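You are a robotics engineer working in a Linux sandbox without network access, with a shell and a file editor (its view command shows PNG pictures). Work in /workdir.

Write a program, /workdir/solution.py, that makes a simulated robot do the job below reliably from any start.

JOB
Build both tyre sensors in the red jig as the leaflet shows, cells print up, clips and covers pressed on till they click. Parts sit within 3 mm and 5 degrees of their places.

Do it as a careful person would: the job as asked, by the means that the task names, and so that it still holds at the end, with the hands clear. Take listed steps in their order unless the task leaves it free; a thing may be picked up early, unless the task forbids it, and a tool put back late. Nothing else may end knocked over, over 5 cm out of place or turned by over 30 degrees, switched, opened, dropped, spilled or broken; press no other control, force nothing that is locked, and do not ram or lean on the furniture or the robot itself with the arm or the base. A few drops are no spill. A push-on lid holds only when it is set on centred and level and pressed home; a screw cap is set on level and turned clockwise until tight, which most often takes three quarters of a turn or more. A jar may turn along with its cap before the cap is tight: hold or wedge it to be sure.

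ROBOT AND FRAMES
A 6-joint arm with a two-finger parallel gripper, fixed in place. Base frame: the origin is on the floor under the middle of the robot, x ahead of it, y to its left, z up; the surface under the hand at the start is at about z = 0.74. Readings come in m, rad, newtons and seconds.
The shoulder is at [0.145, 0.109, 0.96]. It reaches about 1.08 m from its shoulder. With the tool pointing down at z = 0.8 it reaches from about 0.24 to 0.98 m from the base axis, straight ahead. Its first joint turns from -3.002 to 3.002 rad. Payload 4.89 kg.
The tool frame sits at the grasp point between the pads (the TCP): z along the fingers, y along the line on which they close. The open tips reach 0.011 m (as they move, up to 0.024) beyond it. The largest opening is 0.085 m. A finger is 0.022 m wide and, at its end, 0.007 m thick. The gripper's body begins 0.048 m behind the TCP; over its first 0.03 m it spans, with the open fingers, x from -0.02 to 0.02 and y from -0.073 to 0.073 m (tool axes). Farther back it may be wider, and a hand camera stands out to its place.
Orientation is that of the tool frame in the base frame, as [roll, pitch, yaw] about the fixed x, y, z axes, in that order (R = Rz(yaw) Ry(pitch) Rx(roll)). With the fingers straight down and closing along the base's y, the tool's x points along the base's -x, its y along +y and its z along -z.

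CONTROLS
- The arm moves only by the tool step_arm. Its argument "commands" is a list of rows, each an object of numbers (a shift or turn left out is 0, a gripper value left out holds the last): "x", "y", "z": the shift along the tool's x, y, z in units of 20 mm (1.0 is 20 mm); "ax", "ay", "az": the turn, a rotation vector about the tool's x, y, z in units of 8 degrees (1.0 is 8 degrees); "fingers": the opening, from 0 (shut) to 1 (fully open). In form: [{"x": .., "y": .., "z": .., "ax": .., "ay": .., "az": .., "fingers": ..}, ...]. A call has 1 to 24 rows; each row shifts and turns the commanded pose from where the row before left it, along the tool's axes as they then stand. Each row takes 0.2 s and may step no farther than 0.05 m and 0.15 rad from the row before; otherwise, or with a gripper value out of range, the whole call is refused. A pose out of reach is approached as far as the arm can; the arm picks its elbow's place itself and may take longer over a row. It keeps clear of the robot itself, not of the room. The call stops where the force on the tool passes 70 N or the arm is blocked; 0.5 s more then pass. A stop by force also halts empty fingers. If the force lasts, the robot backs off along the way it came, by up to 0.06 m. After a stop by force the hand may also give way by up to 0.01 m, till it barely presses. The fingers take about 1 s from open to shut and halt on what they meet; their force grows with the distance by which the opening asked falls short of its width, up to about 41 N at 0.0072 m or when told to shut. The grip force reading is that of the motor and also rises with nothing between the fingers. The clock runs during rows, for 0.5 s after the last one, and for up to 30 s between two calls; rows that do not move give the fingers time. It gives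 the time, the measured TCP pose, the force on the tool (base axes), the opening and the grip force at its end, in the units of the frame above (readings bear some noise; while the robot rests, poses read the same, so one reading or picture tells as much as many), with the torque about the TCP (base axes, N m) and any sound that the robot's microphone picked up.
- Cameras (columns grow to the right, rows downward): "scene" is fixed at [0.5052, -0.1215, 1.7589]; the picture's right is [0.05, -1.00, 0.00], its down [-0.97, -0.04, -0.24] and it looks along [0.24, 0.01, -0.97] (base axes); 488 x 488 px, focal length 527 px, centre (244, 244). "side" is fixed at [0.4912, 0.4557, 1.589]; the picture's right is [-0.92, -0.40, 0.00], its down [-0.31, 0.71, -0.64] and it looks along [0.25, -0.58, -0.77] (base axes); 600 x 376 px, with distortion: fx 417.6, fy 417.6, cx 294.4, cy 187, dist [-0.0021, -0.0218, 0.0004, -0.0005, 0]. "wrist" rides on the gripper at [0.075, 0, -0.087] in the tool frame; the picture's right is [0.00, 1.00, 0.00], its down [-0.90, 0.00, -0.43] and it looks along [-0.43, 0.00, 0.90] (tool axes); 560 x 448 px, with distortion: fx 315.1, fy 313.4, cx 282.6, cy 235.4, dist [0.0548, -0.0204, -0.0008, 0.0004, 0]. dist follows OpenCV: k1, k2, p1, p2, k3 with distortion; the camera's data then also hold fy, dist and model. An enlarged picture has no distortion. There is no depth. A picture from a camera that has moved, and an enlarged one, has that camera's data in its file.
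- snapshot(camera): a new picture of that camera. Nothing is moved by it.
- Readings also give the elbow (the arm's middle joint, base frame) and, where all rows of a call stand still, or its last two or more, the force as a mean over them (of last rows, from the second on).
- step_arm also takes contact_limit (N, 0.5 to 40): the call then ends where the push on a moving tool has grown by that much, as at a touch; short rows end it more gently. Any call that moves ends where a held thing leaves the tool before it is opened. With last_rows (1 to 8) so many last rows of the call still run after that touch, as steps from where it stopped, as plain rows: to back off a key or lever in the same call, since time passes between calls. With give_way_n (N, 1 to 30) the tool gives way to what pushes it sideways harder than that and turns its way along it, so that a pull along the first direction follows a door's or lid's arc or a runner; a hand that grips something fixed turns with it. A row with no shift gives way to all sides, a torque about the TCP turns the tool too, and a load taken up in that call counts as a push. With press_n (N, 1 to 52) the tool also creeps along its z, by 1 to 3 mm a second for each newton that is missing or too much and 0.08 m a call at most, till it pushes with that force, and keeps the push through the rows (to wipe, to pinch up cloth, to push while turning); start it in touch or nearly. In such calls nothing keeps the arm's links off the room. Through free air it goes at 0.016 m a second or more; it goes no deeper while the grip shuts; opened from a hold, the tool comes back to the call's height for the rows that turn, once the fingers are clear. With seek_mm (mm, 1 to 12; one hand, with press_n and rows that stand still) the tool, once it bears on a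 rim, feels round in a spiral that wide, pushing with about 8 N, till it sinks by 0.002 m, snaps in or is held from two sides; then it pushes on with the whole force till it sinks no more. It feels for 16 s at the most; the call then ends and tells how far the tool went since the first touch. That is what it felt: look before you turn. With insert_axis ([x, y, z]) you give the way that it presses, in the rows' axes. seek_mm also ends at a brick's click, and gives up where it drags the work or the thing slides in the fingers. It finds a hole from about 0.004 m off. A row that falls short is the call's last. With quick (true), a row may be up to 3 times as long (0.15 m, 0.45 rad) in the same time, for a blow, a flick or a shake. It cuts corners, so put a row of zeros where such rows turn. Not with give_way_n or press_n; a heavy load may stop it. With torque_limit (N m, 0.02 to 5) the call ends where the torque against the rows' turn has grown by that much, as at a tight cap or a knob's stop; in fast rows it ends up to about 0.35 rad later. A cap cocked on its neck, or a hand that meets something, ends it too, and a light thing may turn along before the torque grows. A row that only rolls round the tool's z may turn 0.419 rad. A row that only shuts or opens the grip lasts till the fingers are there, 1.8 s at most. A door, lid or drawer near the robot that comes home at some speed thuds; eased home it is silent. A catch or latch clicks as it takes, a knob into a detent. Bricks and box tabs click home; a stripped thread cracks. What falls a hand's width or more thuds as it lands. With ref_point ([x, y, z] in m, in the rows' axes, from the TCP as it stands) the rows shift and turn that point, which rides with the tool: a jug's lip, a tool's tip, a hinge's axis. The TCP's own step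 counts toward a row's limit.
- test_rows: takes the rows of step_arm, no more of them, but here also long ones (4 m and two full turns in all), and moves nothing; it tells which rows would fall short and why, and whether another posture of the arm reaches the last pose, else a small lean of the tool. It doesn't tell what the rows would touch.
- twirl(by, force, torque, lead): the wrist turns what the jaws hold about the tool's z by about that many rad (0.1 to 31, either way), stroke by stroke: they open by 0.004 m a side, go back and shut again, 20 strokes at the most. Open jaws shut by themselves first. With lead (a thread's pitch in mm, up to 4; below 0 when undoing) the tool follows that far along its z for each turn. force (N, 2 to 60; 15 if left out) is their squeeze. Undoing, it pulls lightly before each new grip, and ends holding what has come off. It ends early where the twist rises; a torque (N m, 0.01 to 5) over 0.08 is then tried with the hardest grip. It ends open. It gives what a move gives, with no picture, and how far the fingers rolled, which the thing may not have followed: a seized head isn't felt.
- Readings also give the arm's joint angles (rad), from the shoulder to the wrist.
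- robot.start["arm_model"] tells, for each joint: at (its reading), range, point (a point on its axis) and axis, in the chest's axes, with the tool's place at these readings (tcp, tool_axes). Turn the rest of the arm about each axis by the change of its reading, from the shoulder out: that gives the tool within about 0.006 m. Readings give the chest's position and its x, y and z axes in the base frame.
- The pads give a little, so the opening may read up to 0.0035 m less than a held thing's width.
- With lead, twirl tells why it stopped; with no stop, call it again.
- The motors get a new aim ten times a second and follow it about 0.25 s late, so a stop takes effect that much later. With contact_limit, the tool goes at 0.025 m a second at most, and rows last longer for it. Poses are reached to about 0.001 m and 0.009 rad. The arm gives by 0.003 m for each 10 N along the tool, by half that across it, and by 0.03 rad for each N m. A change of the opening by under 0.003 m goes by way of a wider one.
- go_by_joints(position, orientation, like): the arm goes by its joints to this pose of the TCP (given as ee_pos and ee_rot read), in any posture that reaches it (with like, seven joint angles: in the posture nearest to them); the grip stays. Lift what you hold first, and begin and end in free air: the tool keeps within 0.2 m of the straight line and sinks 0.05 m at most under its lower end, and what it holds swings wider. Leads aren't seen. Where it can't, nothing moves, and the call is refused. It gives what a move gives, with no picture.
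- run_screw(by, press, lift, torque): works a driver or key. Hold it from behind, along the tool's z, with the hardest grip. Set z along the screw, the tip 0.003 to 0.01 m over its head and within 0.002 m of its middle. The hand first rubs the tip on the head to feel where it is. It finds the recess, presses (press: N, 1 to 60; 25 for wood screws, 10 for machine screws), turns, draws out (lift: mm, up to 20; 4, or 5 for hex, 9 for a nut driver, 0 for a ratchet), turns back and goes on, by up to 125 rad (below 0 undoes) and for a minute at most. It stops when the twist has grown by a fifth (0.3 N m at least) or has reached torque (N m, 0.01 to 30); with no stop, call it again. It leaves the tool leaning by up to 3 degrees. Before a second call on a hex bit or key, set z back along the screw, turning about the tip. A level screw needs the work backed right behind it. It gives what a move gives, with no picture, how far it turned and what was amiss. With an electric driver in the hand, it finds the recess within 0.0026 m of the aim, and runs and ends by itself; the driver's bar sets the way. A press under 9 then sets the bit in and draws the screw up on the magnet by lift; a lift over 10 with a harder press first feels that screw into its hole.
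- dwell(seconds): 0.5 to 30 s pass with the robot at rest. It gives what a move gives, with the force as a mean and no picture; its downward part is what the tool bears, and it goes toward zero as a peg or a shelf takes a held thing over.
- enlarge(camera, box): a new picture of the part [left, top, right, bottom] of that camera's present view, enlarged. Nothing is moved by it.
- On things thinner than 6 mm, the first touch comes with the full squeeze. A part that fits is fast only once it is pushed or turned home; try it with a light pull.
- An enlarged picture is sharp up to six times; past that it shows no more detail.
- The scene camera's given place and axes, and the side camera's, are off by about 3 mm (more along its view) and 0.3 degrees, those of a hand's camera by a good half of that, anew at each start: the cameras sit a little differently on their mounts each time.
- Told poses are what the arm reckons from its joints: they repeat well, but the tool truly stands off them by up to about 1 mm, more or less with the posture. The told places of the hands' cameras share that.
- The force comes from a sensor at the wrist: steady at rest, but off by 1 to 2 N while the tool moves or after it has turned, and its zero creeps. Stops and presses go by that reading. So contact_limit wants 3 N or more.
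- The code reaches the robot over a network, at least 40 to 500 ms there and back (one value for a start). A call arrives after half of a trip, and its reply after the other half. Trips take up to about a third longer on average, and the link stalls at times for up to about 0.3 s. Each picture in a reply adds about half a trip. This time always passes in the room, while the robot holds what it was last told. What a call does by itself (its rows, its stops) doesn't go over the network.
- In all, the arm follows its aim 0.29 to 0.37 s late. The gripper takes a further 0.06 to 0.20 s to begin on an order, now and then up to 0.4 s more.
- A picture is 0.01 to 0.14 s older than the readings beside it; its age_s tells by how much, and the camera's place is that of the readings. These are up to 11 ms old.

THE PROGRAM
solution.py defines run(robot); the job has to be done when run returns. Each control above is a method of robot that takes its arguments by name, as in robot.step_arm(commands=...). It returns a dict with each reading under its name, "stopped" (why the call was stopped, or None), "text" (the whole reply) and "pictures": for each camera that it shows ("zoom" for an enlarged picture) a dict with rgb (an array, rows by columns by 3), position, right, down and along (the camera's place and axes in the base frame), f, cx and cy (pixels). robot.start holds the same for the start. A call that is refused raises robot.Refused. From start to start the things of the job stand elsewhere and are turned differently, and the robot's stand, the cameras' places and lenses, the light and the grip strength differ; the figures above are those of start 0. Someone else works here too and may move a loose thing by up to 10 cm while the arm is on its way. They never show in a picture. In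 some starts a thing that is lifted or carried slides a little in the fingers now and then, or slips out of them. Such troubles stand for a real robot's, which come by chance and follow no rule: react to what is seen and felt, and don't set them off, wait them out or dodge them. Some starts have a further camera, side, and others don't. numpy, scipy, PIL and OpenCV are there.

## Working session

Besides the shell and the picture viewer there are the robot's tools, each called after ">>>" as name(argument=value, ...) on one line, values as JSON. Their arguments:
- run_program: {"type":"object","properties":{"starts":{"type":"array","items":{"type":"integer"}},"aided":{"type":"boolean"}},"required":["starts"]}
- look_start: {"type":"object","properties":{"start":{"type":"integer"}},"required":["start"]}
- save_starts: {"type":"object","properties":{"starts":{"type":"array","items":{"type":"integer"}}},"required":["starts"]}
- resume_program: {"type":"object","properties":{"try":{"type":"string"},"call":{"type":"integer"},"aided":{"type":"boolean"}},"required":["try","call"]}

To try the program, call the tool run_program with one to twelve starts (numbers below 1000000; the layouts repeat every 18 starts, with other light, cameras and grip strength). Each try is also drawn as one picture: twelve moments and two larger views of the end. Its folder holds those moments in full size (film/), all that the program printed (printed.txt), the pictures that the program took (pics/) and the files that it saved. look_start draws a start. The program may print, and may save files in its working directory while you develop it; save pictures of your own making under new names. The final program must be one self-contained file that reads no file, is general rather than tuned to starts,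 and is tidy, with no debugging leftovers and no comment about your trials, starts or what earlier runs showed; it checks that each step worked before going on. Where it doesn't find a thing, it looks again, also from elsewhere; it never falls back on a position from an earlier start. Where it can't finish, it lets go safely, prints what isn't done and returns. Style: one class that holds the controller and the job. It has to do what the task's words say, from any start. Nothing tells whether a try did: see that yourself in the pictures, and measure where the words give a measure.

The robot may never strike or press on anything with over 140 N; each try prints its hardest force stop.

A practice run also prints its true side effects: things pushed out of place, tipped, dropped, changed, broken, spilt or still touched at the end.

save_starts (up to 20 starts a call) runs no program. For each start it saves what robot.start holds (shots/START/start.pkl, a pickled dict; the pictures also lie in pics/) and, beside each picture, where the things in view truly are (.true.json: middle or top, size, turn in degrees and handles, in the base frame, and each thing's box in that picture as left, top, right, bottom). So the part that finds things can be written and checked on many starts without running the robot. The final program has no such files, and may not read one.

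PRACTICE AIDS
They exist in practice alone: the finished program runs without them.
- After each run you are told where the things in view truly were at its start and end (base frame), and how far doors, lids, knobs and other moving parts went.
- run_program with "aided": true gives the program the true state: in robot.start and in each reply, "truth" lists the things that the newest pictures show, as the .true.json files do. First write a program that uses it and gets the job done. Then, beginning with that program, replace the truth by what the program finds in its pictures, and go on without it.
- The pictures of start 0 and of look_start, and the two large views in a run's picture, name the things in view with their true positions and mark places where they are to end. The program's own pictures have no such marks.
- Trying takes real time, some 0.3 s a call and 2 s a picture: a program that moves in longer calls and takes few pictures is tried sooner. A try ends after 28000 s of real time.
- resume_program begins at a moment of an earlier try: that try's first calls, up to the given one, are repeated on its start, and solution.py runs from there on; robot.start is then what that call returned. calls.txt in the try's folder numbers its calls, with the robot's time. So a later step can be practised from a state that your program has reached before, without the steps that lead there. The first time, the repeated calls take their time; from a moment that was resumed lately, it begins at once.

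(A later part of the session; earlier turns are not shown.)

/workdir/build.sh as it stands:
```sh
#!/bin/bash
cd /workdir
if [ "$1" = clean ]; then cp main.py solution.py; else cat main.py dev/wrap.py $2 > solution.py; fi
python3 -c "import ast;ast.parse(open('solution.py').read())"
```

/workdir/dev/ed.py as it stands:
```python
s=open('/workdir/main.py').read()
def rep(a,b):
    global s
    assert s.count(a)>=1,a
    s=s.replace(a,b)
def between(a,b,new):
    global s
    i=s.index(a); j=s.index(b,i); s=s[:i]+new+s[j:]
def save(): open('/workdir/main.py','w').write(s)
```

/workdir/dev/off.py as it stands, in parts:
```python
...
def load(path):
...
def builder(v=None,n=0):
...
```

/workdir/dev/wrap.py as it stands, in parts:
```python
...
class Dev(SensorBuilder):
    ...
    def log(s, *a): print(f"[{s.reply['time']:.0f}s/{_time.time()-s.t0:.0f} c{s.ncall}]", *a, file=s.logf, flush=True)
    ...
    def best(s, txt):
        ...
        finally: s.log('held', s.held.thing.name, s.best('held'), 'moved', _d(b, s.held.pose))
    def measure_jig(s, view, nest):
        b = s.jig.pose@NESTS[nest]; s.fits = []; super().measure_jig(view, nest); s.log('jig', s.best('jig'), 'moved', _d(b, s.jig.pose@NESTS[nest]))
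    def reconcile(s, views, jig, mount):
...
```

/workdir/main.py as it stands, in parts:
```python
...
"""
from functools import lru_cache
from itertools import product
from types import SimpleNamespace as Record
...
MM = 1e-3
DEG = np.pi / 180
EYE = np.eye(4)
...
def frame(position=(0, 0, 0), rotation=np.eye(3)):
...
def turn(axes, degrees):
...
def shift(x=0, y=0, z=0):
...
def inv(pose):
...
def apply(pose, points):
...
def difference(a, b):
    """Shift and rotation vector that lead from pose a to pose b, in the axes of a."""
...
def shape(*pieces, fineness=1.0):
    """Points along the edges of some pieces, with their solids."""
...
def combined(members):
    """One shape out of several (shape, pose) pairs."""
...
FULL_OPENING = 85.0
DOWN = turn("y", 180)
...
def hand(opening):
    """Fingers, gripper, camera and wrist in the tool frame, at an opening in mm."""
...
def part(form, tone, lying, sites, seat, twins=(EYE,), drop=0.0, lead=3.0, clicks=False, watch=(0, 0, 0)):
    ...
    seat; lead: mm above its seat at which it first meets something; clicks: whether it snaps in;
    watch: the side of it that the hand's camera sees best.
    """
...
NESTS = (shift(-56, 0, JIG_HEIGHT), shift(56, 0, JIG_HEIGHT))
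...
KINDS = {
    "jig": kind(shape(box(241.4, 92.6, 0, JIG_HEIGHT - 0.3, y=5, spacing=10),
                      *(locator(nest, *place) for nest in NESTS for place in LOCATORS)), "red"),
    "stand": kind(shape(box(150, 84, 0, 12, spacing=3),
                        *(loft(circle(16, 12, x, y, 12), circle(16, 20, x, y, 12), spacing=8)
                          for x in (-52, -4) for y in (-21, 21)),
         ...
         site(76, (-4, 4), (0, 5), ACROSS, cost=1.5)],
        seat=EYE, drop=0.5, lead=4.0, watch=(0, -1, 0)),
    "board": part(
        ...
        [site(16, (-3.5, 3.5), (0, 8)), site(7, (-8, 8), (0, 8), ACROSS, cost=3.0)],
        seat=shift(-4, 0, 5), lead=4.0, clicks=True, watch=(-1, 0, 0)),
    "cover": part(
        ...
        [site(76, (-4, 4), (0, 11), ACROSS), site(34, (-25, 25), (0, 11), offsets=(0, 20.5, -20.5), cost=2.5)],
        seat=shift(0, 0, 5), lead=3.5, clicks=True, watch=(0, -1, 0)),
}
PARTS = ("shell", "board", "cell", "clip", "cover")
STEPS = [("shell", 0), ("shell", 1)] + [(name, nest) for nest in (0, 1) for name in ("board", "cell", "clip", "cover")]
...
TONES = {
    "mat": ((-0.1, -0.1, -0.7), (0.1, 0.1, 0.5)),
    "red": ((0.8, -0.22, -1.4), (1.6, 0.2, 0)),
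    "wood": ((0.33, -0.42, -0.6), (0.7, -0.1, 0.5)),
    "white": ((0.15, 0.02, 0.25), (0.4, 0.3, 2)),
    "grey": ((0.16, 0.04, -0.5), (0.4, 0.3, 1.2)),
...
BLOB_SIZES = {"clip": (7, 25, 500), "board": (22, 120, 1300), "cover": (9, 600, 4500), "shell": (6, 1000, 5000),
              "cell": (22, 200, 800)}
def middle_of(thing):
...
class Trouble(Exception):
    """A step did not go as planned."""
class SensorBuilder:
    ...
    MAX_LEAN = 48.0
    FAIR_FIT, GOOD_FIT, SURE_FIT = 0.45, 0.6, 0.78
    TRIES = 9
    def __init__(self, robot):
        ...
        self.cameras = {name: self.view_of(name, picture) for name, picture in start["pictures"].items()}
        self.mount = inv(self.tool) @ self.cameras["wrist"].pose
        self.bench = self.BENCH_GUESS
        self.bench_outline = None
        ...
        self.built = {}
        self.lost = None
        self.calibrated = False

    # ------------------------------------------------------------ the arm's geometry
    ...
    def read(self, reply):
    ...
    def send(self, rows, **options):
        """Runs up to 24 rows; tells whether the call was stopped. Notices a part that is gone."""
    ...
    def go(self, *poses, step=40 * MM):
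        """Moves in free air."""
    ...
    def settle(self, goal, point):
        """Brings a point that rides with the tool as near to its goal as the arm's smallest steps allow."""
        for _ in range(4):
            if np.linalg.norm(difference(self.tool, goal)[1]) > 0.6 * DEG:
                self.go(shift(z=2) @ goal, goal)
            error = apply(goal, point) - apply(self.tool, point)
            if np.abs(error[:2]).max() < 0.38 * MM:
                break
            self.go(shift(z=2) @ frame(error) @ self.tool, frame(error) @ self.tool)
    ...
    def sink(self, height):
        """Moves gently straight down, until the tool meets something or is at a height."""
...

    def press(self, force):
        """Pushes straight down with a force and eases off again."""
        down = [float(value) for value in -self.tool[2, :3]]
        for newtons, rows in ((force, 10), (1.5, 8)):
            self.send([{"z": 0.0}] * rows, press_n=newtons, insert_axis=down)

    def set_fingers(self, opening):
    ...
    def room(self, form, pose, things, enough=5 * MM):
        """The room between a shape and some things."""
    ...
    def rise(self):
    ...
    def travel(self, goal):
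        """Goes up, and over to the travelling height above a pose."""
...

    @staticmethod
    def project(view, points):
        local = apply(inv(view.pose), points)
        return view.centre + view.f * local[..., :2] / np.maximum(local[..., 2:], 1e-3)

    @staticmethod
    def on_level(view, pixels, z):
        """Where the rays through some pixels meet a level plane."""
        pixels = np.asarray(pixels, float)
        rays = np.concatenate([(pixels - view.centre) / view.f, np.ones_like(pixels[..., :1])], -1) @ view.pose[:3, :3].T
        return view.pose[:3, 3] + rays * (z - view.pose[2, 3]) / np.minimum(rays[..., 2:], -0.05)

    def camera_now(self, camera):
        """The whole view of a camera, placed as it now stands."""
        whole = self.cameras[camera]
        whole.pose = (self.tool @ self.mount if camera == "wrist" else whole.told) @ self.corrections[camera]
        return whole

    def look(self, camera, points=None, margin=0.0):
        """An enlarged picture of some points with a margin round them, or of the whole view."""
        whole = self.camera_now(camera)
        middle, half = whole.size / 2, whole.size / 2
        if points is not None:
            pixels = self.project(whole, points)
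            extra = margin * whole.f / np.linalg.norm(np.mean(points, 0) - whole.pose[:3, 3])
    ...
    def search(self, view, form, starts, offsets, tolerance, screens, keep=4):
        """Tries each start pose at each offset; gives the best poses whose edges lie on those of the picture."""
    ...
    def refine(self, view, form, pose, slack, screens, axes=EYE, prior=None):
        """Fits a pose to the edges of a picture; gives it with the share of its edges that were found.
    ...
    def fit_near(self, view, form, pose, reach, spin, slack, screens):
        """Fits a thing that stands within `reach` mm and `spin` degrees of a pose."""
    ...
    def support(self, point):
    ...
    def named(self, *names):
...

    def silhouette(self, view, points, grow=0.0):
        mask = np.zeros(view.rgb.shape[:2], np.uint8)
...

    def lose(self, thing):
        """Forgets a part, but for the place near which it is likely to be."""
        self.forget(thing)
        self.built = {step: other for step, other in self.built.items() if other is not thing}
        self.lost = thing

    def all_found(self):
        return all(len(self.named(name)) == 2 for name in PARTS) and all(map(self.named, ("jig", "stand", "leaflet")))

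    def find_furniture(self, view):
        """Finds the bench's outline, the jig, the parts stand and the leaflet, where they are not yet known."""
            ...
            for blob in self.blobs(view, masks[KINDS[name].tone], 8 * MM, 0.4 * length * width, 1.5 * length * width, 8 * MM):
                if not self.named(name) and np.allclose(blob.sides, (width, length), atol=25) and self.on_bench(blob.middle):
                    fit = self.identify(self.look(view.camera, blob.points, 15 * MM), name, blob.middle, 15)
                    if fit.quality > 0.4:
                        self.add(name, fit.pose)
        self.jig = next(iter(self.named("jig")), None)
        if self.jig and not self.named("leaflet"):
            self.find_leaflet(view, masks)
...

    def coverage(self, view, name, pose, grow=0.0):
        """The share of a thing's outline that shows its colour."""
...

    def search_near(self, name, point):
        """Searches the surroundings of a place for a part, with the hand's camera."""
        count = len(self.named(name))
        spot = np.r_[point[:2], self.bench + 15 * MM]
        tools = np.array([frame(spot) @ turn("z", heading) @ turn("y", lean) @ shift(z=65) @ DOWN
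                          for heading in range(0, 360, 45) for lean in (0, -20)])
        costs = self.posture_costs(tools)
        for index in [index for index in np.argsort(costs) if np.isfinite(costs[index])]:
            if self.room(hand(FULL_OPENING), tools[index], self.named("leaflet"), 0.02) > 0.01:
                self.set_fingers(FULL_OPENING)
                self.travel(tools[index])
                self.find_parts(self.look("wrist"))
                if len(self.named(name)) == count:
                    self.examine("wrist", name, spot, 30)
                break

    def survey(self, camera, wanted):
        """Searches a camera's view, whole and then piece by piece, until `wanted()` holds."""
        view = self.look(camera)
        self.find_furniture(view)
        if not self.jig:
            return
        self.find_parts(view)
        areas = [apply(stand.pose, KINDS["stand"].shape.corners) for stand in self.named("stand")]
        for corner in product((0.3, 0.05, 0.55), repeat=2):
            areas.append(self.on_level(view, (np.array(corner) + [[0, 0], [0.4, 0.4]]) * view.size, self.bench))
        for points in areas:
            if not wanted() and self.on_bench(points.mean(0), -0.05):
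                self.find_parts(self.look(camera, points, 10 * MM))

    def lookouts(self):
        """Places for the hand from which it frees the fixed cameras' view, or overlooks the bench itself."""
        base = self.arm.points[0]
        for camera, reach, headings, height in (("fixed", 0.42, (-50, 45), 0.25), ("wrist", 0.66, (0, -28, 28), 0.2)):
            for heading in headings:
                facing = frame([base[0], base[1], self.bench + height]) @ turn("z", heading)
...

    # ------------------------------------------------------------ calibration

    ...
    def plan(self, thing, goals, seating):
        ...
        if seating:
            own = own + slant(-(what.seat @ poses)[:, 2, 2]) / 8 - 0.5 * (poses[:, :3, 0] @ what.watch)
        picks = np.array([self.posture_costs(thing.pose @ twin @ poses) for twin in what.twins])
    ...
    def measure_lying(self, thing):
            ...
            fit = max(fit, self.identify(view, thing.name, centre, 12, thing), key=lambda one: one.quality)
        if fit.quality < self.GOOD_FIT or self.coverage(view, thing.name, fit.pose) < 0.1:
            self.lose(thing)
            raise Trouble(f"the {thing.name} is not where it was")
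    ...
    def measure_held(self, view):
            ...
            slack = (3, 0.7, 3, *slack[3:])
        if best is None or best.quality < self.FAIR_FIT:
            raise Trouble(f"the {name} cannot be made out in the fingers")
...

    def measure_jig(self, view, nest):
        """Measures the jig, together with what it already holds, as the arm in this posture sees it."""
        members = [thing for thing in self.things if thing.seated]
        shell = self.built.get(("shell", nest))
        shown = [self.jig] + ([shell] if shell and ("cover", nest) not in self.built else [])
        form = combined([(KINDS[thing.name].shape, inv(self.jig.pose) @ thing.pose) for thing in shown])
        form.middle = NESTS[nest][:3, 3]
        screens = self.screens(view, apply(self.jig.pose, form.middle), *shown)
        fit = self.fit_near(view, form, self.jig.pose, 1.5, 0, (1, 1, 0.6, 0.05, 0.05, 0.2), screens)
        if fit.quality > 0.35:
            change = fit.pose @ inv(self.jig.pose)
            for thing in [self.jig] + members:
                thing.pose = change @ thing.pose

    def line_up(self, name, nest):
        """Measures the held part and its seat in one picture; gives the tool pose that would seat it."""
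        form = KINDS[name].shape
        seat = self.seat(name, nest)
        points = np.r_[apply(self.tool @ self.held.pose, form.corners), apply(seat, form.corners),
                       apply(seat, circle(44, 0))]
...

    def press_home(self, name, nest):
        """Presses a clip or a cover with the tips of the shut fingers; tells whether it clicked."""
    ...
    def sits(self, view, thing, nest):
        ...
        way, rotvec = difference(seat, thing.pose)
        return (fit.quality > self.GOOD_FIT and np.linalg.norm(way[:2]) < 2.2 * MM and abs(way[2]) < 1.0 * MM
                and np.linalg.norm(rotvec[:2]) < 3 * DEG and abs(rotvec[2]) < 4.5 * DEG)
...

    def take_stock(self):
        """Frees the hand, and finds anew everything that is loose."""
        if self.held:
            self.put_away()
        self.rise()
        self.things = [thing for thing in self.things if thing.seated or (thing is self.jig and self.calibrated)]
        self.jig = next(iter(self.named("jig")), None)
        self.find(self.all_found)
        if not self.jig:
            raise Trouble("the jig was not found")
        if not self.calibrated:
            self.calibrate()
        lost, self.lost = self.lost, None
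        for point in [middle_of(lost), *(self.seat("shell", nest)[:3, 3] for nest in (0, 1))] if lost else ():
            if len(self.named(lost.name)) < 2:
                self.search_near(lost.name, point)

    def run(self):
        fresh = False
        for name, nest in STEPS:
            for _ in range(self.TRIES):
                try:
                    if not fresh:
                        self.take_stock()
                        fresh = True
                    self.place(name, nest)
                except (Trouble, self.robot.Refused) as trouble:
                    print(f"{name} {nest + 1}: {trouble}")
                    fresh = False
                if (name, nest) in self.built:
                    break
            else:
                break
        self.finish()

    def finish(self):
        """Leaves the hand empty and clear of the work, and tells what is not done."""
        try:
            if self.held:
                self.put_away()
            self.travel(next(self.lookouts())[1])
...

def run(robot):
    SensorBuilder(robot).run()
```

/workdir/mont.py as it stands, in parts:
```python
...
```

View /workdir/pics/a.png

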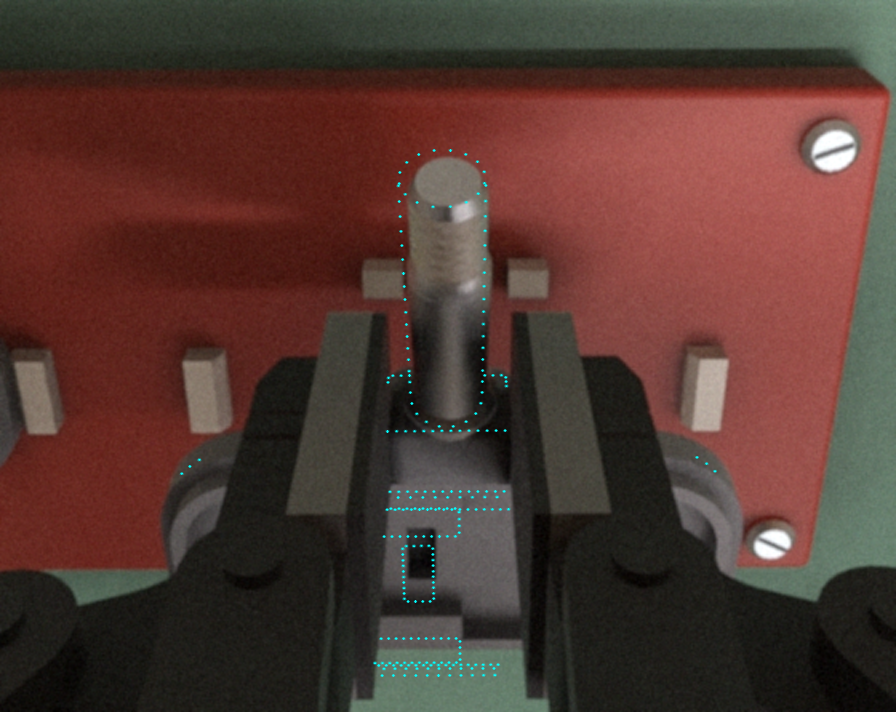

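```bash
cd /workdir && cp main.py dev/main_c2.py && python3 - <<'E'
import sys; sys.path.insert(0,'dev')
from ed import *
import ed
rep('''    watch: the side of it that the hand's camera sees best.''','''    watch: towards the side of it that the hand's camera sees best, longer the more that matters.''')
rep('''seat=EYE, drop=0.5, lead=4.0, watch=(0, -1, 0)),''','''seat=EYE, drop=0.5, lead=4.0, watch=(0, -3, 0)),''')
rep('''clicks=True, watch=(-1, 0, 0)),''','''clicks=True, watch=(-0.5, 0, 0)),''')
rep('''clicks=True, watch=(0, -1, 0)),''','''clicks=True, watch=(0, -0.5, 0)),''')
rep('''/ 8 - 0.5 * (poses[:, :3, 0] @ what.watch)''','''/ 8 - poses[:, :3, 0] @ what.watch''')
rep('''    FAIR_FIT, GOOD_FIT, SURE_FIT = 0.45, 0.6, 0.78''','''    POOR_FIT, FAIR_FIT, SURE_FIT = 0.38, 0.56, 0.74''')
rep('''        self.lost = None
        self.calibrated = False
''','''        self.hints = []
        self.calibrated = False
''')
rep('''        self.mount = inv(self.tool) @ self.cameras["wrist"].pose
''','''        self.mat_tones = {name: self.mat_tone(view) for name, view in self.cameras.items()}
        self.mount = inv(self.tool) @ self.cameras["wrist"].pose
''')
rep('''            if np.abs(error[:2]).max() < 0.38 * MM:
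                break''','''            if np.abs(error[:2]).max() < enough * MM:
                break''')
rep('''        for _ in range(4):
            if np.linalg.norm(difference(self.tool, goal)[1]) > 0.6 * DEG:''','''        for enough in (0.38, 0.45, 0.5, 0.55):
            if np.linalg.norm(difference(self.tool, goal)[1]) > 0.6 * DEG:''')
between('''    @staticmethod
    def tone_masks(view):''','''    def silhouette(''','''    @staticmethod
    def tones(view):
        logs = np.log(cv2.GaussianBlur(view.rgb.astype(np.float32), (0, 0), 0.7) + 6)
        return np.dstack([logs[..., 0] - logs[..., 1], logs[..., 2] - logs[..., 1], logs[..., 1]])

    def mat_tone(self, view):
        """The tone of the green bench mat in the whole view of a camera."""
        tones = self.tones(view)
        greenish = (tones[..., 0] < -0.08) & (tones[..., 1] < 0.08)
        return np.median(tones[greenish], 0) if greenish.mean() > 0.02 else np.float32([-0.22, -0.14, 4.75])

    def tone_masks(self, view):
        """Sorts the pixels by their colour against that of the bench mat nearby, whatever the light."""
        if view.masks is None:
            tones = self.tones(view) - self.mat_tones[view.camera]
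            mat = (np.abs(tones) < [0.13, 0.16, 0.7]).all(2).astype(np.float32)[..., None]
            sums = cv2.resize(np.dstack([tones * mat, mat]), None, fx=1 / 8, fy=1 / 8, interpolation=cv2.INTER_AREA)
            sums = cv2.GaussianBlur(sums, (0, 0), 4)
            tones -= cv2.resize(sums[..., :3] / (sums[..., 3:] + 0.01), tuple(map(int, view.size)))
            view.masks = {name: cv2.inRange(tones, low, high) for name, (low, high) in TONES.items()}
            view.masks["other"] = ~(view.masks["mat"] | view.masks["red"] | view.masks["wood"])
        return view.masks

''')
between('''    def lose(self, thing):''','''    def all_found(''','''    def lose(self, thing):
        """Forgets a part, but for the places near which it is likely to be."""
        self.forget(thing)
        self.built = {step: other for step, other in self.built.items() if other is not thing}
        self.hints = [(thing.name, point) for point in (middle_of(thing), *((self.jig.pose @ nest)[:3, 3] for nest in NESTS))]

    def missing(self, name):
        return len(self.named(name)) < (2 if name in PARTS else 1)

''')
between('''    def all_found(''','''    def find_furniture(''','''    def all_found(self):
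        return not any(map(self.missing, KINDS))

''')
rep('''if not self.named(name) and np.allclose''','''if self.missing(name) and np.allclose''')
rep('''                    if fit.quality > 0.4:
                        self.add(name, fit.pose)''','''                    if fit.quality > self.POOR_FIT:
                        self.add(name, fit.pose)''')
rep('''        if self.jig and not self.named("leaflet"):''','''        if self.jig and self.missing("leaflet"):''')
between('''    def coverage(self''','''    def search_near(''','''    def coverage(self, view, name, pose):
        """The share of a thing's outline that shows its colour."""
        place = self.silhouette(view, apply(pose, KINDS[name].shape.corners)) > 0
        return (self.tone_masks(view)[KINDS[name].tone][place] > 0).sum() / max(1, place.sum())

    def credible(self, view, name, fit, least):
        """Whether a fit is sure by its edges alone, or at least so good and of the right colour."""
        return fit.quality > self.SURE_FIT or (fit.quality > least and self.coverage(view, name, fit.pose) > 0.15)

    def find_parts(self, view):
        """Adds the parts in a picture that are not yet known: by their colours first, then by any odd patch."""
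        covered = self.arm_mask(view)
        for thing in self.named("leaflet"):
            covered |= self.silhouette(view, apply(thing.pose, KINDS["leaflet"].shape.corners), 3 * MM)
        for by_colour, (name, (height, smallest, largest)) in product((True, False), BLOB_SIZES.items()):
            mask = self.tone_masks(view)[KINDS[name].tone if by_colour else "other"] & ~covered
            alike = [name] if by_colour and KINDS[name].tone != "grey" else PARTS
            smallest = smallest if by_colour else 0.25 * largest
            for blob in self.blobs(view, mask, height * MM, smallest, largest) if self.missing(name) else ():
                if (self.missing(name) and not self.taken(blob.middle, *alike) and self.on_bench(blob.middle, 10 * MM)
                        and blob.sides[1] < 3 * KINDS[name].shape.radius / MM):
                    self.examine(view.camera, name, blob.middle, 6 + 0.35 * KINDS[name].shape.radius / MM)

    def taken(self, point, *names):
        """Whether a known thing of one of these names lies at a place."""
        return any(np.linalg.norm((middle_of(thing) - point)[:2]) < 0.6 * KINDS[thing.name].shape.radius
                   for thing in self.named(*names))

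    def examine(self, camera, name, point, reach):
        """Takes a close picture of a place and adds the part of that name, if one lies within `reach` mm."""
        if any(seen[:2] == (camera, name) and np.linalg.norm((seen[2] - point)[:2]) < 0.5 * reach * MM for seen in self.examined):
            return
        self.examined.append((camera, name, point))
        form = KINDS[name].shape
        view = self.look(camera, point[None], form.radius + reach * MM)
        point = self.on_level(view, self.project(view, point), self.support(point) + 5 * MM)
        fit = self.identify(view, name, point, reach)
        if not self.credible(view, name, fit, self.POOR_FIT) or self.taken(apply(fit.pose, form.middle), name):
            return
        if fit.quality > self.FAIR_FIT:
            self.add(name, self.read_print(view, name, fit.pose))
        elif camera != "wrist":
            self.hints.append((name, apply(fit.pose, form.middle)))

''')
rep('''        self.hints = []
        self.calibrated = False
''','''        self.hints = []
        self.examined = []
        self.calibrated = False
''')
between('''    def search_near(''','''    def lookouts(''','''    def search_near(self, name, point):
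        """Searches the surroundings of a place for a part, with the hand's camera."""
        spot = np.r_[point[:2], self.bench + 15 * MM]
        tools = np.array([frame(spot) @ turn("z", heading) @ turn("y", lean) @ shift(z=65) @ DOWN
                          for heading in range(0, 360, 45) for lean in (0, -20)])
        costs = self.posture_costs(tools)
        for index in np.argsort(costs)[:np.isfinite(costs).sum()]:
            if self.room(hand(FULL_OPENING), tools[index], self.named("leaflet"), 0.02) > 0.01:
                self.look_from(tools[index])
                self.find_parts(self.look("wrist"))
                if self.missing(name):
                    self.examine("wrist", name, spot, 30)
                return

    def look_from(self, pose):
        self.rise()
        self.set_fingers(FULL_OPENING)
        self.travel(pose)
        self.examined = []

    def survey(self, camera):
        """Searches a camera's view, whole and then piece by piece, until all things are found."""
        view = self.look(camera)
        self.find_furniture(view)
        if not self.jig:
            return
        self.find_parts(view)
        areas = [apply(stand.pose, KINDS["stand"].shape.corners) for stand in self.named("stand")]
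        for corner in product((0.3, 0.05, 0.55), repeat=2):
            areas.append(self.on_level(view, (np.array(corner) + [[0, 0], [0.4, 0.4]]) * view.size, self.bench))
        for points in areas:
            if any(map(self.missing, PARTS)) and self.on_bench(points.mean(0), -0.05):
                self.find_parts(self.look(camera, points, 10 * MM))

''')
between('''    def lookouts(''','''    # ------------------------------------------------------------ calibration''','''    def lookout(self, reach, heading, height):
        """A pose of the hand, pointing down, given round the arm's base and over the bench."""
        base = self.arm.points[0]
        return frame([base[0], base[1], self.bench + height]) @ turn("z", heading) @ frame([reach, 0, 0]) @ DOWN

    def find(self):
        """Looks, from ever more places, until all things are found."""
        rounds = [(self.fixed_cameras, None), (self.fixed_cameras, self.lookout(0.42, 45, 0.25))]
        rounds += [(["wrist"], self.lookout(0.66, heading, 0.2)) for heading in (0, -28, 28)]
        self.examined = []
        for cameras, pose in rounds:
            if pose is not None and not self.all_found():
                self.look_from(pose)
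            for camera in cameras:
                if not self.all_found():
                    self.survey(camera)
            while self.hints:
                name, point = self.hints.pop(0)
                if self.missing(name) and not self.taken(point, name):
                    self.search_near(name, point)

    def stand_clear(self):
        """Takes the hand away from the work and out of the fixed cameras' view."""
        if self.held:
            self.put_away()
        self.look_from(self.lookout(0.42, -50, 0.25))

''')
rep('''        if fit.quality < self.GOOD_FIT or self.coverage(view, thing.name, fit.pose) < 0.1:
''','''        if not self.credible(view, thing.name, fit, self.FAIR_FIT):
''')
rep('''        if best is None or best.quality < self.FAIR_FIT:''','''        if best is None or best.quality < 0.45:''')
rep('''fit.quality > self.GOOD_FIT and np.linalg.norm(way[:2])''','''fit.quality > self.FAIR_FIT and np.linalg.norm(way[:2])''')
between('''    def take_stock(''','''def run(robot):''','''    def take_stock(self):
        """Finds anew everything that is loose."""
        if self.calibrated:
            self.stand_clear()
        self.things = [thing for thing in self.things if thing.seated or (thing is self.jig and self.calibrated)]
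        self.jig = next(iter(self.named("jig")), None)
        self.find()
        if not self.jig:
            raise Trouble("the jig was not found")
        if not self.calibrated:
            self.calibrate()

    def undone(self):
        return [step for step in STEPS if step not in self.built]

    def run(self):
        tries = Counter()
        fresh = False
        while self.undone() and tries[self.undone()[0]] < self.TRIES:
            name, nest = self.undone()[0]
            tries[name, nest] += 1
            try:
                if not fresh:
                    self.take_stock()
                    fresh = True
                self.place(name, nest)
            except (Trouble, self.robot.Refused) as trouble:
                print(f"{name} {nest + 1}: {trouble}")
                fresh = False
        self.finish()

    def finish(self):
        """Leaves the hand empty and clear of the work, and tells what is not done."""
        try:
            self.stand_clear()
        except (Trouble, self.robot.Refused) as trouble:
            print(f"While clearing the hand: {trouble}")
        undone = [f"{name} {nest + 1}" for name, nest in self.undone()]
        undone += [f"the click of {name} {nest + 1}" for (name, nest), thing in self.built.items() if thing.doubtful]
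        print("Not done: " + ", ".join(undone) if undone else "Both sensors are built.")


''')
rep('''from functools import lru_cache
''','''from collections import Counter
from functools import lru_cache
''')
# shell measured on its own
between('''    def measure_jig(''','''    def line_up(''','''    def measure_jig(self, view, nest):
        """Measures the jig, and the shell in one of its nests, as the arm in this posture sees them."""
        members = [thing for thing in self.things if thing.seated]
        shell = self.built.get(("shell", nest))
        shown = [self.jig] + ([shell] if shell else [])
        form = combined([(KINDS[thing.name].shape, inv(self.jig.pose) @ thing.pose) for thing in shown])
        form.middle = NESTS[nest][:3, 3]
        screens = self.screens(view, apply(self.jig.pose, form.middle), *shown)
        fit = self.fit_near(view, form, self.jig.pose, 1.5, 0, (1, 1, 0.6, 0.05, 0.05, 0.2), screens)
        if fit.quality > self.POOR_FIT:
            change = fit.pose @ inv(self.jig.pose)
            for thing in [self.jig] + members:
                thing.pose = change @ thing.pose
        if shell:
            fit = self.refine(view, KINDS["shell"].shape, shell.pose, (0.2, 0.2, 0.05, 0.05, 0.05, 0.3), screens)
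            if fit.quality > self.FAIR_FIT:
                shell.pose = fit.pose

''')
# seek
rep('''    def press(self, force):
        """Pushes straight down with a force and eases off again."""
        down = [float(value) for value in -self.tool[2, :3]]
        for newtons, rows in ((force, 10), (1.5, 8)):
            self.send([{"z": 0.0}] * rows, press_n=newtons, insert_axis=down)
''','''    def press(self, force, **options):
        """Pushes straight down with a force and eases off again."""
        down = [float(value) for value in -self.tool[2, :3]]
        self.send([{"z": 0.0}] * 10, press_n=force, insert_axis=down, **options)
        self.send([{"z": 0.0}] * 8, press_n=1.5, insert_axis=down)
''')
between('''        for _ in range(4):
            self.go(shift(z=what.lead + 4)''','''    def press_home(''','''        for feel in (False, True, True):
            self.go(shift(z=what.lead + 4) @ goal, step=15 * MM)
            goal = self.line_up(name, nest)
            lowest = goal[2, 3] + self.headroom(goal)
            self.settle(shift(z=what.lead + 1.5) @ goal, apply(self.held.pose, [0, 0, 0]))
            self.sink(goal[2, 3] - 3 * MM)
            if feel and self.clicks == clicks and self.tool[2, 3] > lowest + 1.1 * MM:
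                self.press(15.0 if what.clicks else 8.0, seek_mm=3)
            elif what.clicks:
                self.press(15.0)
            if self.clicks > clicks or self.tool[2, 3] < lowest + 1.1 * MM:
                self.let_go()
                return self.clicks > clicks
        raise Trouble(f"the {name} does not go into its seat")

''')
ed.save()
E
sed -i "s/    def measure_jig(s, view, nest):/    def measure_jig(s, view, nest):\n        sh = s.built.get(('shell', nest)); rel = inv(s.jig.pose)@sh.pose if sh else None/; s/s.fits = \[\]; super().measure_jig(view, nest); s.log('jig', s.best('jig'), 'moved', _d(b, s.jig.pose@NESTS\[nest\]))/s.fits = []; super().measure_jig(view, nest); q = [round(f[0].quality,2) for f in s.fits]; s.best('jig'); s.log('jig', view.id, q, 'moved', _d(b, s.jig.pose@NESTS[nest]), 'shell', _d(rel, inv(s.jig.pose)@sh.pose) if sh else '')/" dev/wrap.py
grep -n "GOOD_FIT\|lookouts\|self.lost" main.py; ./build.sh dev; python3 - <<'E'
import sys; sys.path.insert(0,'dev')
from off import *
# tone masks on saved views
for f in ['runs/015_start0/v/028.pkl','runs/015_start1/v/024.pkl','runs/015_start1/v/001.pkl']:
    v=load(f); b=builder(v,int(f.split('start')[1][0]))
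    m=b.tone_masks(v); print(f,v.camera,b.mat_tones[v.camera],{k:round((x>0).mean(),2) for k,x in m.items()})
    cv2.imwrite('pics/m%s.png'%f[-7:-4],np.hstack([v.rgb[...,::-1],np.dstack([m['other'],m['green']|m['grey'],m['black']])]))
E
python3 mont.py pics/a.png 1 0.8 pics/m028.png pics/m024.png pics/m001.png
```

```text
runs/015_start0/v/028.pkl wrist [-0.17 -0.18  4.84] {'mat': np.float64(0.25), 'red': np.float64(0.0), 'wood': np.float64(0.41), 'white': np.float64(0.06), 'grey': np.float64(0.06), 'black': np.float64(0.0), 'green': np.float64(0.01), 'orange': np.float64(0.0), 'other': np.float64(0.34)}
runs/015_start1/v/024.pkl scene [-0.22 -0.16  4.67] {'mat': np.float64(0.89), 'red': np.float64(0.02), 'wood': np.float64(0.0), 'white': np.float64(0.01), 'grey': np.float64(0.05), 'black': np.float64(0.01), 'green': np.float64(0.0), 'orange': np.float64(0.0), 'other': np.float64(0.09)}
runs/015_start1/v/001.pkl scene [-0.22 -0.16  4.67] {'mat': np.float64(0.53), 'red': np.float64(0.02), 'wood': np.float64(0.02), 'white': np.float64(0.08), 'grey': np.float64(0.16), 'black': np.float64(0.05), 'green': np.float64(0.0), 'orange': np.float64(0.0), 'other': np.float64(0.43)}
```

View /workdir/pics/a.png

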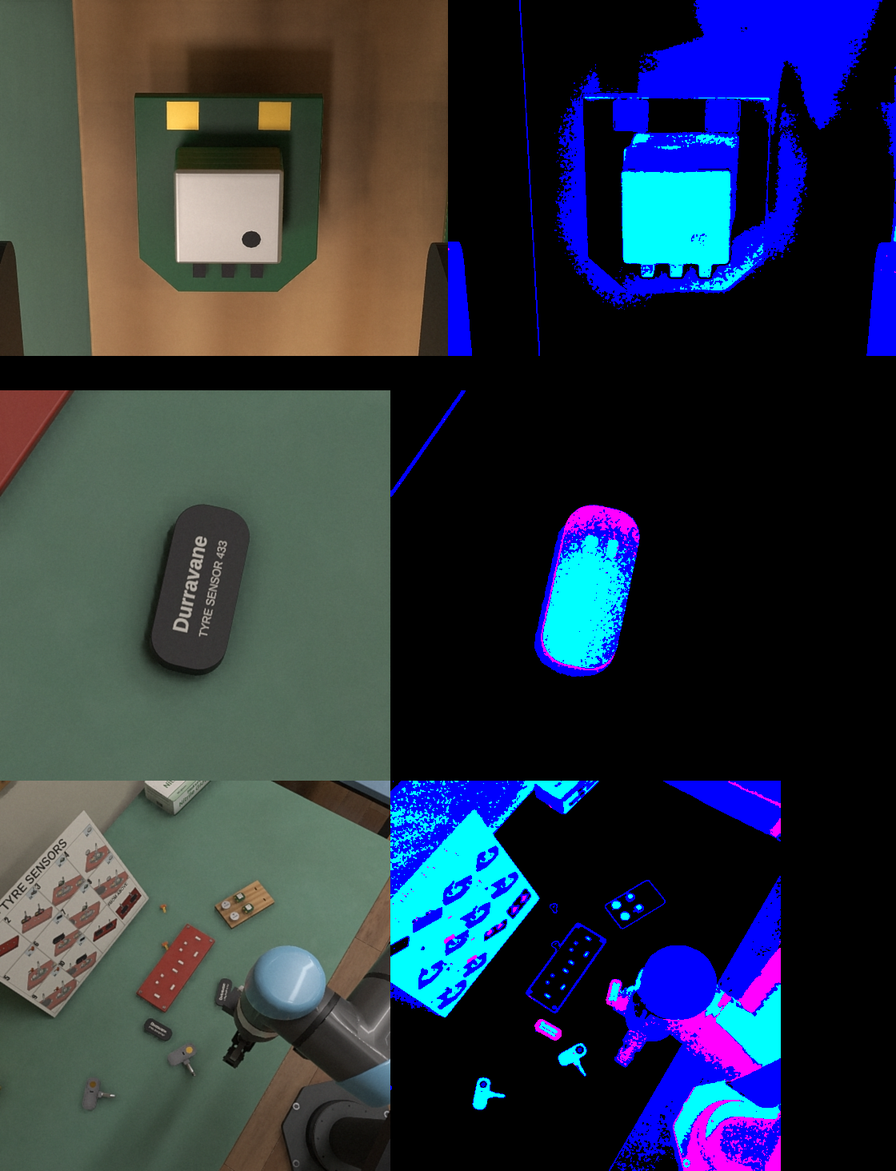

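```bash
cd /workdir && python3 - <<'E'
import sys; sys.path.insert(0,'dev')
from ed import *
import ed
rep('''            view.masks["other"] = ~(view.masks["mat"] | view.masks["red"] | view.masks["wood"])
''','''            plain = view.masks["mat"] | view.masks["red"] | view.masks["wood"]
            view.masks["other"] = cv2.morphologyEx(~plain, cv2.MORPH_OPEN, np.ones((3, 3), np.uint8))
''')
rep('''smallest if by_colour else 0.25 * largest''','''smallest if by_colour else max(smallest, 130)''')
ed.save()
E
./build.sh dev; cat > sm.sh <<'E'
#!/bin/bash
# summary of a run's logs
for d in /workdir/runs/$1_start*; do echo "## $(basename $d) $(tail -1 $d/log.txt | cut -c1-24)"; grep -E "TROUBLE|REGRASP|Traceback|Error|CHECK.*False|seek_mm" $d/log.txt | cut -c1-${2:-170}; 
python3 - $d/log.txt <<'P'
import sys,re
import numpy as np
out=[]
for l in open(sys.argv[1]):
    m=re.search(r'c(\d+)\] held (\w+) v(\d+) q\[([\d.]+).*moved \[(.*)\]\[(.*)\]',l)
    if m:
        w=np.array(m[5].split(),float); r=np.array(m[6].split(),float)
        if np.abs(w).max()>1.2 or np.abs(r).max()>2 or float(m[4])<0.65: print('  held',m[2],'c'+m[1],'v'+m[3],'q',m[4],w,r)
    m=re.search(r'CHECK (\w+) (\d) True v\d+ q\[([\d.]+).*\] \[(.*)\]\[(.*)\]',l)
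    if m: out.append(f"{m[1][:2]}{m[2]}:{m[3]}/{np.abs(np.array(m[4].split(),float)).max():.1f}")
print('  ',' '.join(out), 'snaps', open(sys.argv[1]).read().count('heard: snap'))
P
done
E
chmod +x sm.sh
```

```text
(no output)
```

>>> run_program(starts=[0,1,2,3])

```text
start 0: the program ran to its end; ended at 486 s after 256 calls; force stops 0; side effects: none; picture: runs/016_start0/film.png
truly, at the start (base frame, m): sensor shell middle [0.688, -0.09, 0.752], turned 179.0 degrees; radio board middle [0.875, -0.357, 0.764], turned -101.0 degrees; button cell middle [0.883, -0.31, 0.762], turned -101.0 degrees; sensor shell middle [0.883, 0.229, 0.752], turned 26.0 degrees; radio board middle [0.916, -0.365, 0.764], turned -101.0 degrees; button cell middle [0.925, -0.317, 0.762], turned -101.0 degrees; contact clip middle [0.767, -0.2, 0.742], turned -89.0 degrees; snap cover middle [0.826, 0.108, 0.746], turned 137.0 degrees; contact clip middle [0.671, -0.26, 0.742], turned 154.0 degrees; snap cover middle [0.643, 0.052, 0.746], turned 118.0 degrees
truly, at the end (base frame, m): sensor shell middle [0.874, -0.044, 0.764], turned -90.0 degrees; radio board middle [0.85, -0.061, 0.761], turned -89.0 degrees; button cell middle [0.849, -0.022, 0.759], turned -148.0 degrees; sensor shell middle [0.874, -0.156, 0.764], turned -90.0 degrees; radio board middle [0.851, -0.174, 0.761], turned -91.0 degrees; button cell middle [0.851, -0.134, 0.759], turned -111.0 degrees; contact clip middle [0.85, -0.032, 0.76], turned -90.0 degrees; snap cover middle [0.85, -0.044, 0.763], turned -90.0 degrees; contact clip middle [0.85, -0.144, 0.76], turned -89.0 degrees; snap cover middle [0.85, -0.156, 0.763], turned -90.0 degrees
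cell 2: the fingers missed the cell
Both sensors are built.

start 1: the program ran to its end; ended at 896 s after 434 calls; force stops 0; side effects: none; picture: runs/016_start1/film.png
truly, at the start (base frame, m): sensor shell middle [0.64, 0.146, 0.752], turned 64.0 degrees; radio board middle [0.731, -0.302, 0.764], turned -113.0 degrees; button cell middle [0.75, -0.258, 0.762], turned -113.0 degrees; sensor shell middle [0.773, 0.326, 0.752], turned 117.0 degrees; radio board middle [0.77, -0.318, 0.764], turned -113.0 degrees; button cell middle [0.788, -0.274, 0.762], turned -113.0 degrees; contact clip middle [0.864, -0.084, 0.742], turned -27.0 degrees; snap cover middle [0.748, 0.118, 0.746], turned -176.0 degrees; contact clip middle [0.935, -0.177, 0.742], turned -41.0 degrees; snap cover middle [0.659, -0.06, 0.746], turned -70.0 degrees
truly, at the end (base frame, m): sensor shell middle [0.824, 0.006, 0.764], turned -90.0 degrees; radio board middle [0.8, -0.013, 0.761], turned -88.0 degrees; button cell middle [0.801, 0.027, 0.759], turned -146.0 degrees; sensor shell middle [0.824, -0.106, 0.764], turned -90.0 degrees; radio board middle [0.801, -0.124, 0.761], turned -90.0 degrees; button cell middle [0.801, -0.085, 0.759], turned -173.0 degrees; contact clip middle [0.8, -0.094, 0.76], turned -89.0 degrees; snap cover middle [0.8, 0.006, 0.763], turned -90.0 degrees; contact clip middle [0.801, 0.018, 0.76], turned -90.0 degrees; snap cover middle [0.659, -0.059, 0.746], turned -120.0 degrees
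shell 1: the fingers missed the shell
clip 1: the fingers met something on the way to the clip
Not done: cover 2

start 2: the program ran to its end; ended at 591 s after 254 calls; force stops 0; side effects: none; picture: runs/016_start2/film.png
truly, at the start (base frame, m): sensor shell middle [0.672, -0.031, 0.752], turned 67.0 degrees; radio board middle [0.84, -0.263, 0.764], turned -64.0 degrees; button cell middle [0.819, -0.22, 0.762], turned -64.0 degrees; sensor shell middle [0.725, 0.138, 0.752], turned 126.0 degrees; radio board middle [0.878, -0.245, 0.764], turned -64.0 degrees; button cell middle [0.857, -0.202, 0.762], turned -64.0 degrees; contact clip middle [0.983, -0.228, 0.742], turned -37.0 degrees; snap cover middle [0.787, 0.378, 0.746], turned 88.0 degrees; contact clip middle [0.776, -0.134, 0.742], turned -72.0 degrees; snap cover middle [0.875, 0.205, 0.746], turned -3.0 degrees
truly, at the end (base frame, m): sensor shell middle [0.873, -0.056, 0.764], turned -90.0 degrees; radio board middle [0.849, -0.074, 0.761], turned -90.0 degrees; button cell middle [0.849, -0.035, 0.759], turned -124.0 degrees; sensor shell middle [0.873, 0.055, 0.764], turned -90.0 degrees; radio board middle [0.85, 0.038, 0.761], turned -91.0 degrees; button cell middle [0.849, 0.076, 0.759], turned -124.0 degrees; contact clip middle [0.849, -0.045, 0.76], turned -89.0 degrees; snap cover middle [0.849, -0.056, 0.763], turned -90.0 degrees; contact clip middle [0.85, 0.067, 0.76], turned -90.0 degrees; snap cover middle [0.85, 0.055, 0.763], turned -90.0 degrees
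clip 1: the clip left the fingers
Both sensors are built.

start 3: the program ran to its end; ended at 646 s after 352 calls; force stops 0; side effects: none; picture: runs/016_start3/film.png
truly, at the start (base frame, m): sensor shell middle [0.71, 0.213, 0.752], turned 9.0 degrees; radio board middle [0.752, -0.361, 0.764], turned -119.0 degrees; button cell middle [0.775, -0.319, 0.762], turned -119.0 degrees; sensor shell middle [0.534, -0.135, 0.752], turned 138.0 degrees; radio board middle [0.789, -0.381, 0.764], turned -119.0 degrees; button cell middle [0.812, -0.339, 0.762], turned -119.0 degrees; contact clip middle [0.787, -0.212, 0.742], turned -53.0 degrees; snap cover middle [0.706, 0.095, 0.746], turned 7.0 degrees; contact clip middle [0.503, -0.4, 0.742], turned -27.0 degrees; snap cover middle [0.574, 0.132, 0.746], turned -8.0 degrees
truly, at the end (base frame, m): sensor shell middle [0.581, -0.213, 0.752], turned -120.0 degrees; radio board middle [0.701, -0.112, 0.761], turned -90.0 degrees; button cell middle [0.701, -0.073, 0.759], turned -178.0 degrees; sensor shell middle [0.724, -0.094, 0.764], turned -90.0 degrees; radio board middle [0.552, -0.216, 0.749], turned -120.0 degrees; button cell middle [0.571, -0.182, 0.747], turned 155.0 degrees; contact clip middle [0.7, -0.083, 0.76], turned -90.0 degrees; snap cover middle [0.7, -0.094, 0.763], turned -90.0 degrees; contact clip middle [0.567, -0.191, 0.748], turned -121.0 degrees; snap cover middle [0.561, -0.201, 0.751], turned -120.0 degrees
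cover 2: the cover does not sit right
Not done: cover 2
```

```bash
cd /workdir && ./sm.sh 016
```

```text
## 016_start0 [486s/550 c256]    mv 18
[352s/413 c183] TROUBLE the fingers missed the cell
   sh0:0.91/0.5 sh1:0.9/0.3 bo0:0.95/0.6 ce0:0.86/1.0 cl0:0.95/0.1 co0:0.98/0.2 bo1:0.93/0.4 ce1:0.81/0.9 cl1:0.99/0.1 co1:0.67/0.5 snaps 4
## 016_start1 [896s/1134 c434]    mv 1
[118s/173 c53] TROUBLE the fingers missed the shell
[313s/409 c143]    mv 10 {'press_n': 8.0, 'seek_mm': 3} [798.9 -12.4 783.9] err [-2.1 -0.3 -3. ] 0.89 F [0.6, 1.4, 0.7] op 14.1 the tool went since the first touch: [-0.0
[350s/465 c168] plan clip REGRASP [ 636.  -206.7  743.7][   0.  -25. -120.] w 7 tip [0.  0.6 6.5][-180.  -13.  -90.] spare 3 cost 4.2 t 16.4
[374s/497 c171] plan clip REGRASP [ 636.  -206.7  743.7][   0.  -25. -120.] w 7 tip [0.  0.6 6.5][-180.  -13.  -90.] spare 3 cost 4.3 t 18.7
[397s/508 c174] TROUBLE the fingers met something on the way to the clip
[406s/575 c191] plan clip REGRASP [ 636.  -206.7  743.7][   0.  -25. -120.] w 7 tip [0.  8.  5.2][-180.  -13.  -90.] spare 5 cost 2.6 t 16.9
[457s/608 c194] plan clip REGRASP [ 636.  -206.7  743.7][   0.  -25. -120.] w 7 tip [0.  1.8 7.8][-180.  -26.  -90.] spare 5 cost 4.2 t 15.4
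[662s/833 c315] plan cover REGRASP [659.9 -59.9 739.7][   0.    0. -120.] w 76 tip [0.  0.  1.8][180.   0. -90.] spare 9 cost -6.3 t 2.9
[671s/845 c318] plan cover REGRASP [659.9 -59.9 739.7][   0.    0. -120.] w 76 tip [0.  0.  1.8][180.   0. -90.] spare 9 cost -6.3 t 4.0
[693s/873 c328] plan cover REGRASP [659.9 -59.9 739.7][   0.    0. -120.] w 76 tip [0.  0.  1.8][180.   0. -90.] spare 9 cost -6.4 t 3.6
[699s/882 c331] plan cover REGRASP [659.9 -59.9 739.7][   0.    0. -120.] w 76 tip [0.  0.  1.8][180.   0. -90.] spare 9 cost -6.4 t 3.9
[719s/908 c341] plan cover REGRASP [659.9 -59.9 739.7][   0.    0. -120.] w 76 tip [0.  0.  1.8][180.   0. -90.] spare 9 cost -6.4 t 3.4
[725s/916 c344] plan cover REGRASP [659.9 -59.9 739.7][   0.    0. -120.] w 76 tip [0.  0.  1.8][180.   0. -90.] spare 9 cost -6.4 t 3.3
[743s/939 c354] plan cover REGRASP [659.9 -59.9 739.7][   0.    0. -120.] w 76 tip [0.  0.  1.8][180.   0. -90.] spare 9 cost -6.4 t 2.5
[748s/946 c357] plan cover REGRASP [659.9 -59.9 739.7][   0.    0. -120.] w 76 tip [0.  0.  1.8][180.   0. -90.] spare 9 cost -6.4 t 2.6
[766s/969 c367] plan cover REGRASP [659.9 -59.9 739.7][   0.    0. -120.] w 76 tip [0.  0.  1.8][180.   0. -90.] spare 9 cost -6.4 t 3.4
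[772s/979 c370] plan cover REGRASP [659.9 -59.9 739.7][   0.    0. -120.] w 76 tip [0.  0.  1.8][180.   0. -90.] spare 9 cost -6.4 t 3.7
[792s/1003 c380] plan cover REGRASP [659.9 -59.9 739.7][   0.    0. -120.] w 76 tip [0.  0.  1.8][180.   0. -90.] spare 9 cost -6.4 t 3.8
[798s/1012 c383] plan cover REGRASP [659.9 -59.9 739.7][   0.    0. -120.] w 76 tip [0.  0.  1.8][180.   0. -90.] spare 9 cost -6.4 t 3.8
[818s/1037 c393] plan cover REGRASP [659.9 -59.9 739.7][   0.    0. -120.] w 76 tip [0.  0.  1.8][180.   0. -90.] spare 9 cost -6.4 t 3.3
[824s/1046 c396] plan cover REGRASP [659.9 -59.9 739.7][   0.    0. -120.] w 76 tip [0.  0.  1.8][180.   0. -90.] spare 9 cost -6.4 t 3.7
[842s/1068 c406] plan cover REGRASP [659.9 -59.9 739.7][   0.    0. -120.] w 76 tip [0.  0.  1.8][180.   0. -90.] spare 9 cost -6.4 t 2.5
[848s/1075 c409] plan cover REGRASP [659.9 -59.9 739.7][   0.    0. -120.] w 76 tip [0.  0.  1.8][180.   0. -90.] spare 9 cost -6.4 t 2.9
[866s/1101 c419] plan cover REGRASP [659.9 -59.9 739.7][   0.    0. -120.] w 76 tip [0.  0.  1.8][180.   0. -90.] spare 9 cost -6.4 t 3.6
[872s/1109 c422] plan cover REGRASP [659.9 -59.9 739.7][   0.    0. -120.] w 76 tip [0.  0.  1.8][180.   0. -90.] spare 9 cost -6.4 t 3.1
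   sh0:0.85/0.1 sh1:0.84/0.3 bo0:0.9/0.5 ce0:0.82/0.9 cl0:0.95/0.2 co0:0.98/0.1 bo1:0.95/0.3 ce1:0.8/0.9 cl1:0.88/0.2 snaps 3
## 016_start2 [591s/609 c254]    mv 19
[256s/264 c113] TROUBLE the clip left the fingers
  held clip c218 v61 q 0.91 [ 0.27  0.27 -0.47] [ 0.05  2.75 -0.65]
   sh0:0.78/0.5 sh1:0.8/0.4 bo0:0.91/0.2 ce0:0.84/0.7 cl0:0.94/0.1 co0:0.95/0.1 bo1:0.92/0.4 ce1:0.83/0.9 cl1:0.92/0.2 co1:0.66/0.5 snaps 4
## 016_start3 [646s/759 c352]    mv 11
[401s/460 c240] CHECK cover 1 False v58 q[0.76] [ 0.34 -0.73  1.77][2.24 0.51 0.49]
[403s/463 c242] CHECK cover 1 False v59 q[0.45] [-0.88 -0.33  0.26][-0.85 -0.44 -0.83]
[403s/463 c242] TROUBLE the cover does not sit right
[407s/475 c246] plan cover REGRASP [ 559.9 -200.   739.4][   0.    0. -120.] w 76 tip [0.  0.  1.8][180.   0. -90.] spare 9 cost -6.3 t 3.0
[417s/498 c248] plan cover REGRASP [ 559.9 -200.   739.4][   0.    0. -120.] w 76 tip [0.  0.  5.3][180.   0. -90.] spare 9 cost -5.6 t 3.9
[449s/522 c258] plan cover REGRASP [ 559.9 -200.   739.4][   0.    0. -120.] w 76 tip [0.  0.  1.8][180.   0. -90.] spare 9 cost -6.4 t 2.7
[454s/534 c261] plan cover REGRASP [ 559.9 -200.   739.4][   0.    0. -120.] w 76 tip [0.  0.  1.8][180.   0. -90.] spare 9 cost -6.4 t 2.4
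[477s/551 c271] plan cover REGRASP [ 559.9 -200.   739.4][   0.    0. -120.] w 76 tip [0.  0.  1.8][180.   0. -90.] spare 9 cost -6.4 t 2.5
[482s/562 c274] plan cover REGRASP [ 559.9 -200.   739.4][   0.    0. -120.] w 76 tip [0.  0.  1.8][180.   0. -90.] spare 9 cost -6.4 t 2.7
[504s/583 c284] plan cover REGRASP [ 559.9 -200.   739.4][   0.    0. -120.] w 76 tip [0.  0.  1.8][180.   0. -90.] spare 9 cost -6.4 t 2.5
[509s/595 c287] plan cover REGRASP [ 559.9 -200.   739.4][   0.    0. -120.] w 76 tip [0.  0.  1.8][180.   0. -90.] spare 9 cost -6.4 t 2.4
[533s/625 c298] plan cover REGRASP [ 559.9 -200.   739.4][   0.    0. -120.] w 76 tip [0.  0.  1.8][180.   0. -90.] spare 9 cost -6.4 t 2.7
[538s/635 c301] plan cover REGRASP [ 559.9 -200.   739.4][   0.    0. -120.] w 76 tip [0.  0.  1.8][180.   0. -90.] spare 9 cost -6.4 t 2.3
[560s/655 c311] plan cover REGRASP [ 559.9 -200.   739.4][   0.    0. -120.] w 76 tip [0.  0.  1.8][180.   0. -90.] spare 9 cost -6.4 t 3.2
[565s/668 c314] plan cover REGRASP [ 559.9 -200.   739.4][   0.    0. -120.] w 76 tip [0.  0.  1.8][180.   0. -90.] spare 9 cost -6.4 t 2.9
[588s/691 c324] plan cover REGRASP [ 559.9 -200.   739.4][   0.    0. -120.] w 76 tip [0.  0.  1.8][180.   0. -90.] spare 9 cost -6.4 t 2.8
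[594s/702 c327] plan cover REGRASP [ 559.9 -200.   739.4][   0.    0. -120.] w 76 tip [0.  0.  1.8][180.   0. -90.] spare 9 cost -6.4 t 2.8
[615s/724 c337] plan cover REGRASP [ 559.9 -200.   739.4][   0.    0. -120.] w 76 tip [0.  0.  1.8][180.   0. -90.] spare 9 cost -6.4 t 2.9
[620s/736 c340] plan cover REGRASP [ 559.9 -200.   739.4][   0.    0. -120.] w 76 tip [0.  0.  1.8][180.   0. -90.] spare 9 cost -6.4 t 2.6
  held shell c37 v19 q 0.89 [ 0.93 -1.33 -0.05] [-0.07 -0.18  0.06]
  held clip c203 v52 q 0.91 [-0.07 -0.82 -0.12] [-0.22  0.44  2.09]
   sh0:0.91/0.1 sh1:0.9/0.5 bo0:0.92/0.2 ce0:0.87/0.4 cl0:0.99/0.1 co0:0.99/0.2 bo1:0.93/0.2 ce1:0.88/0.5 cl1:0.99/0.1 snaps 4
```

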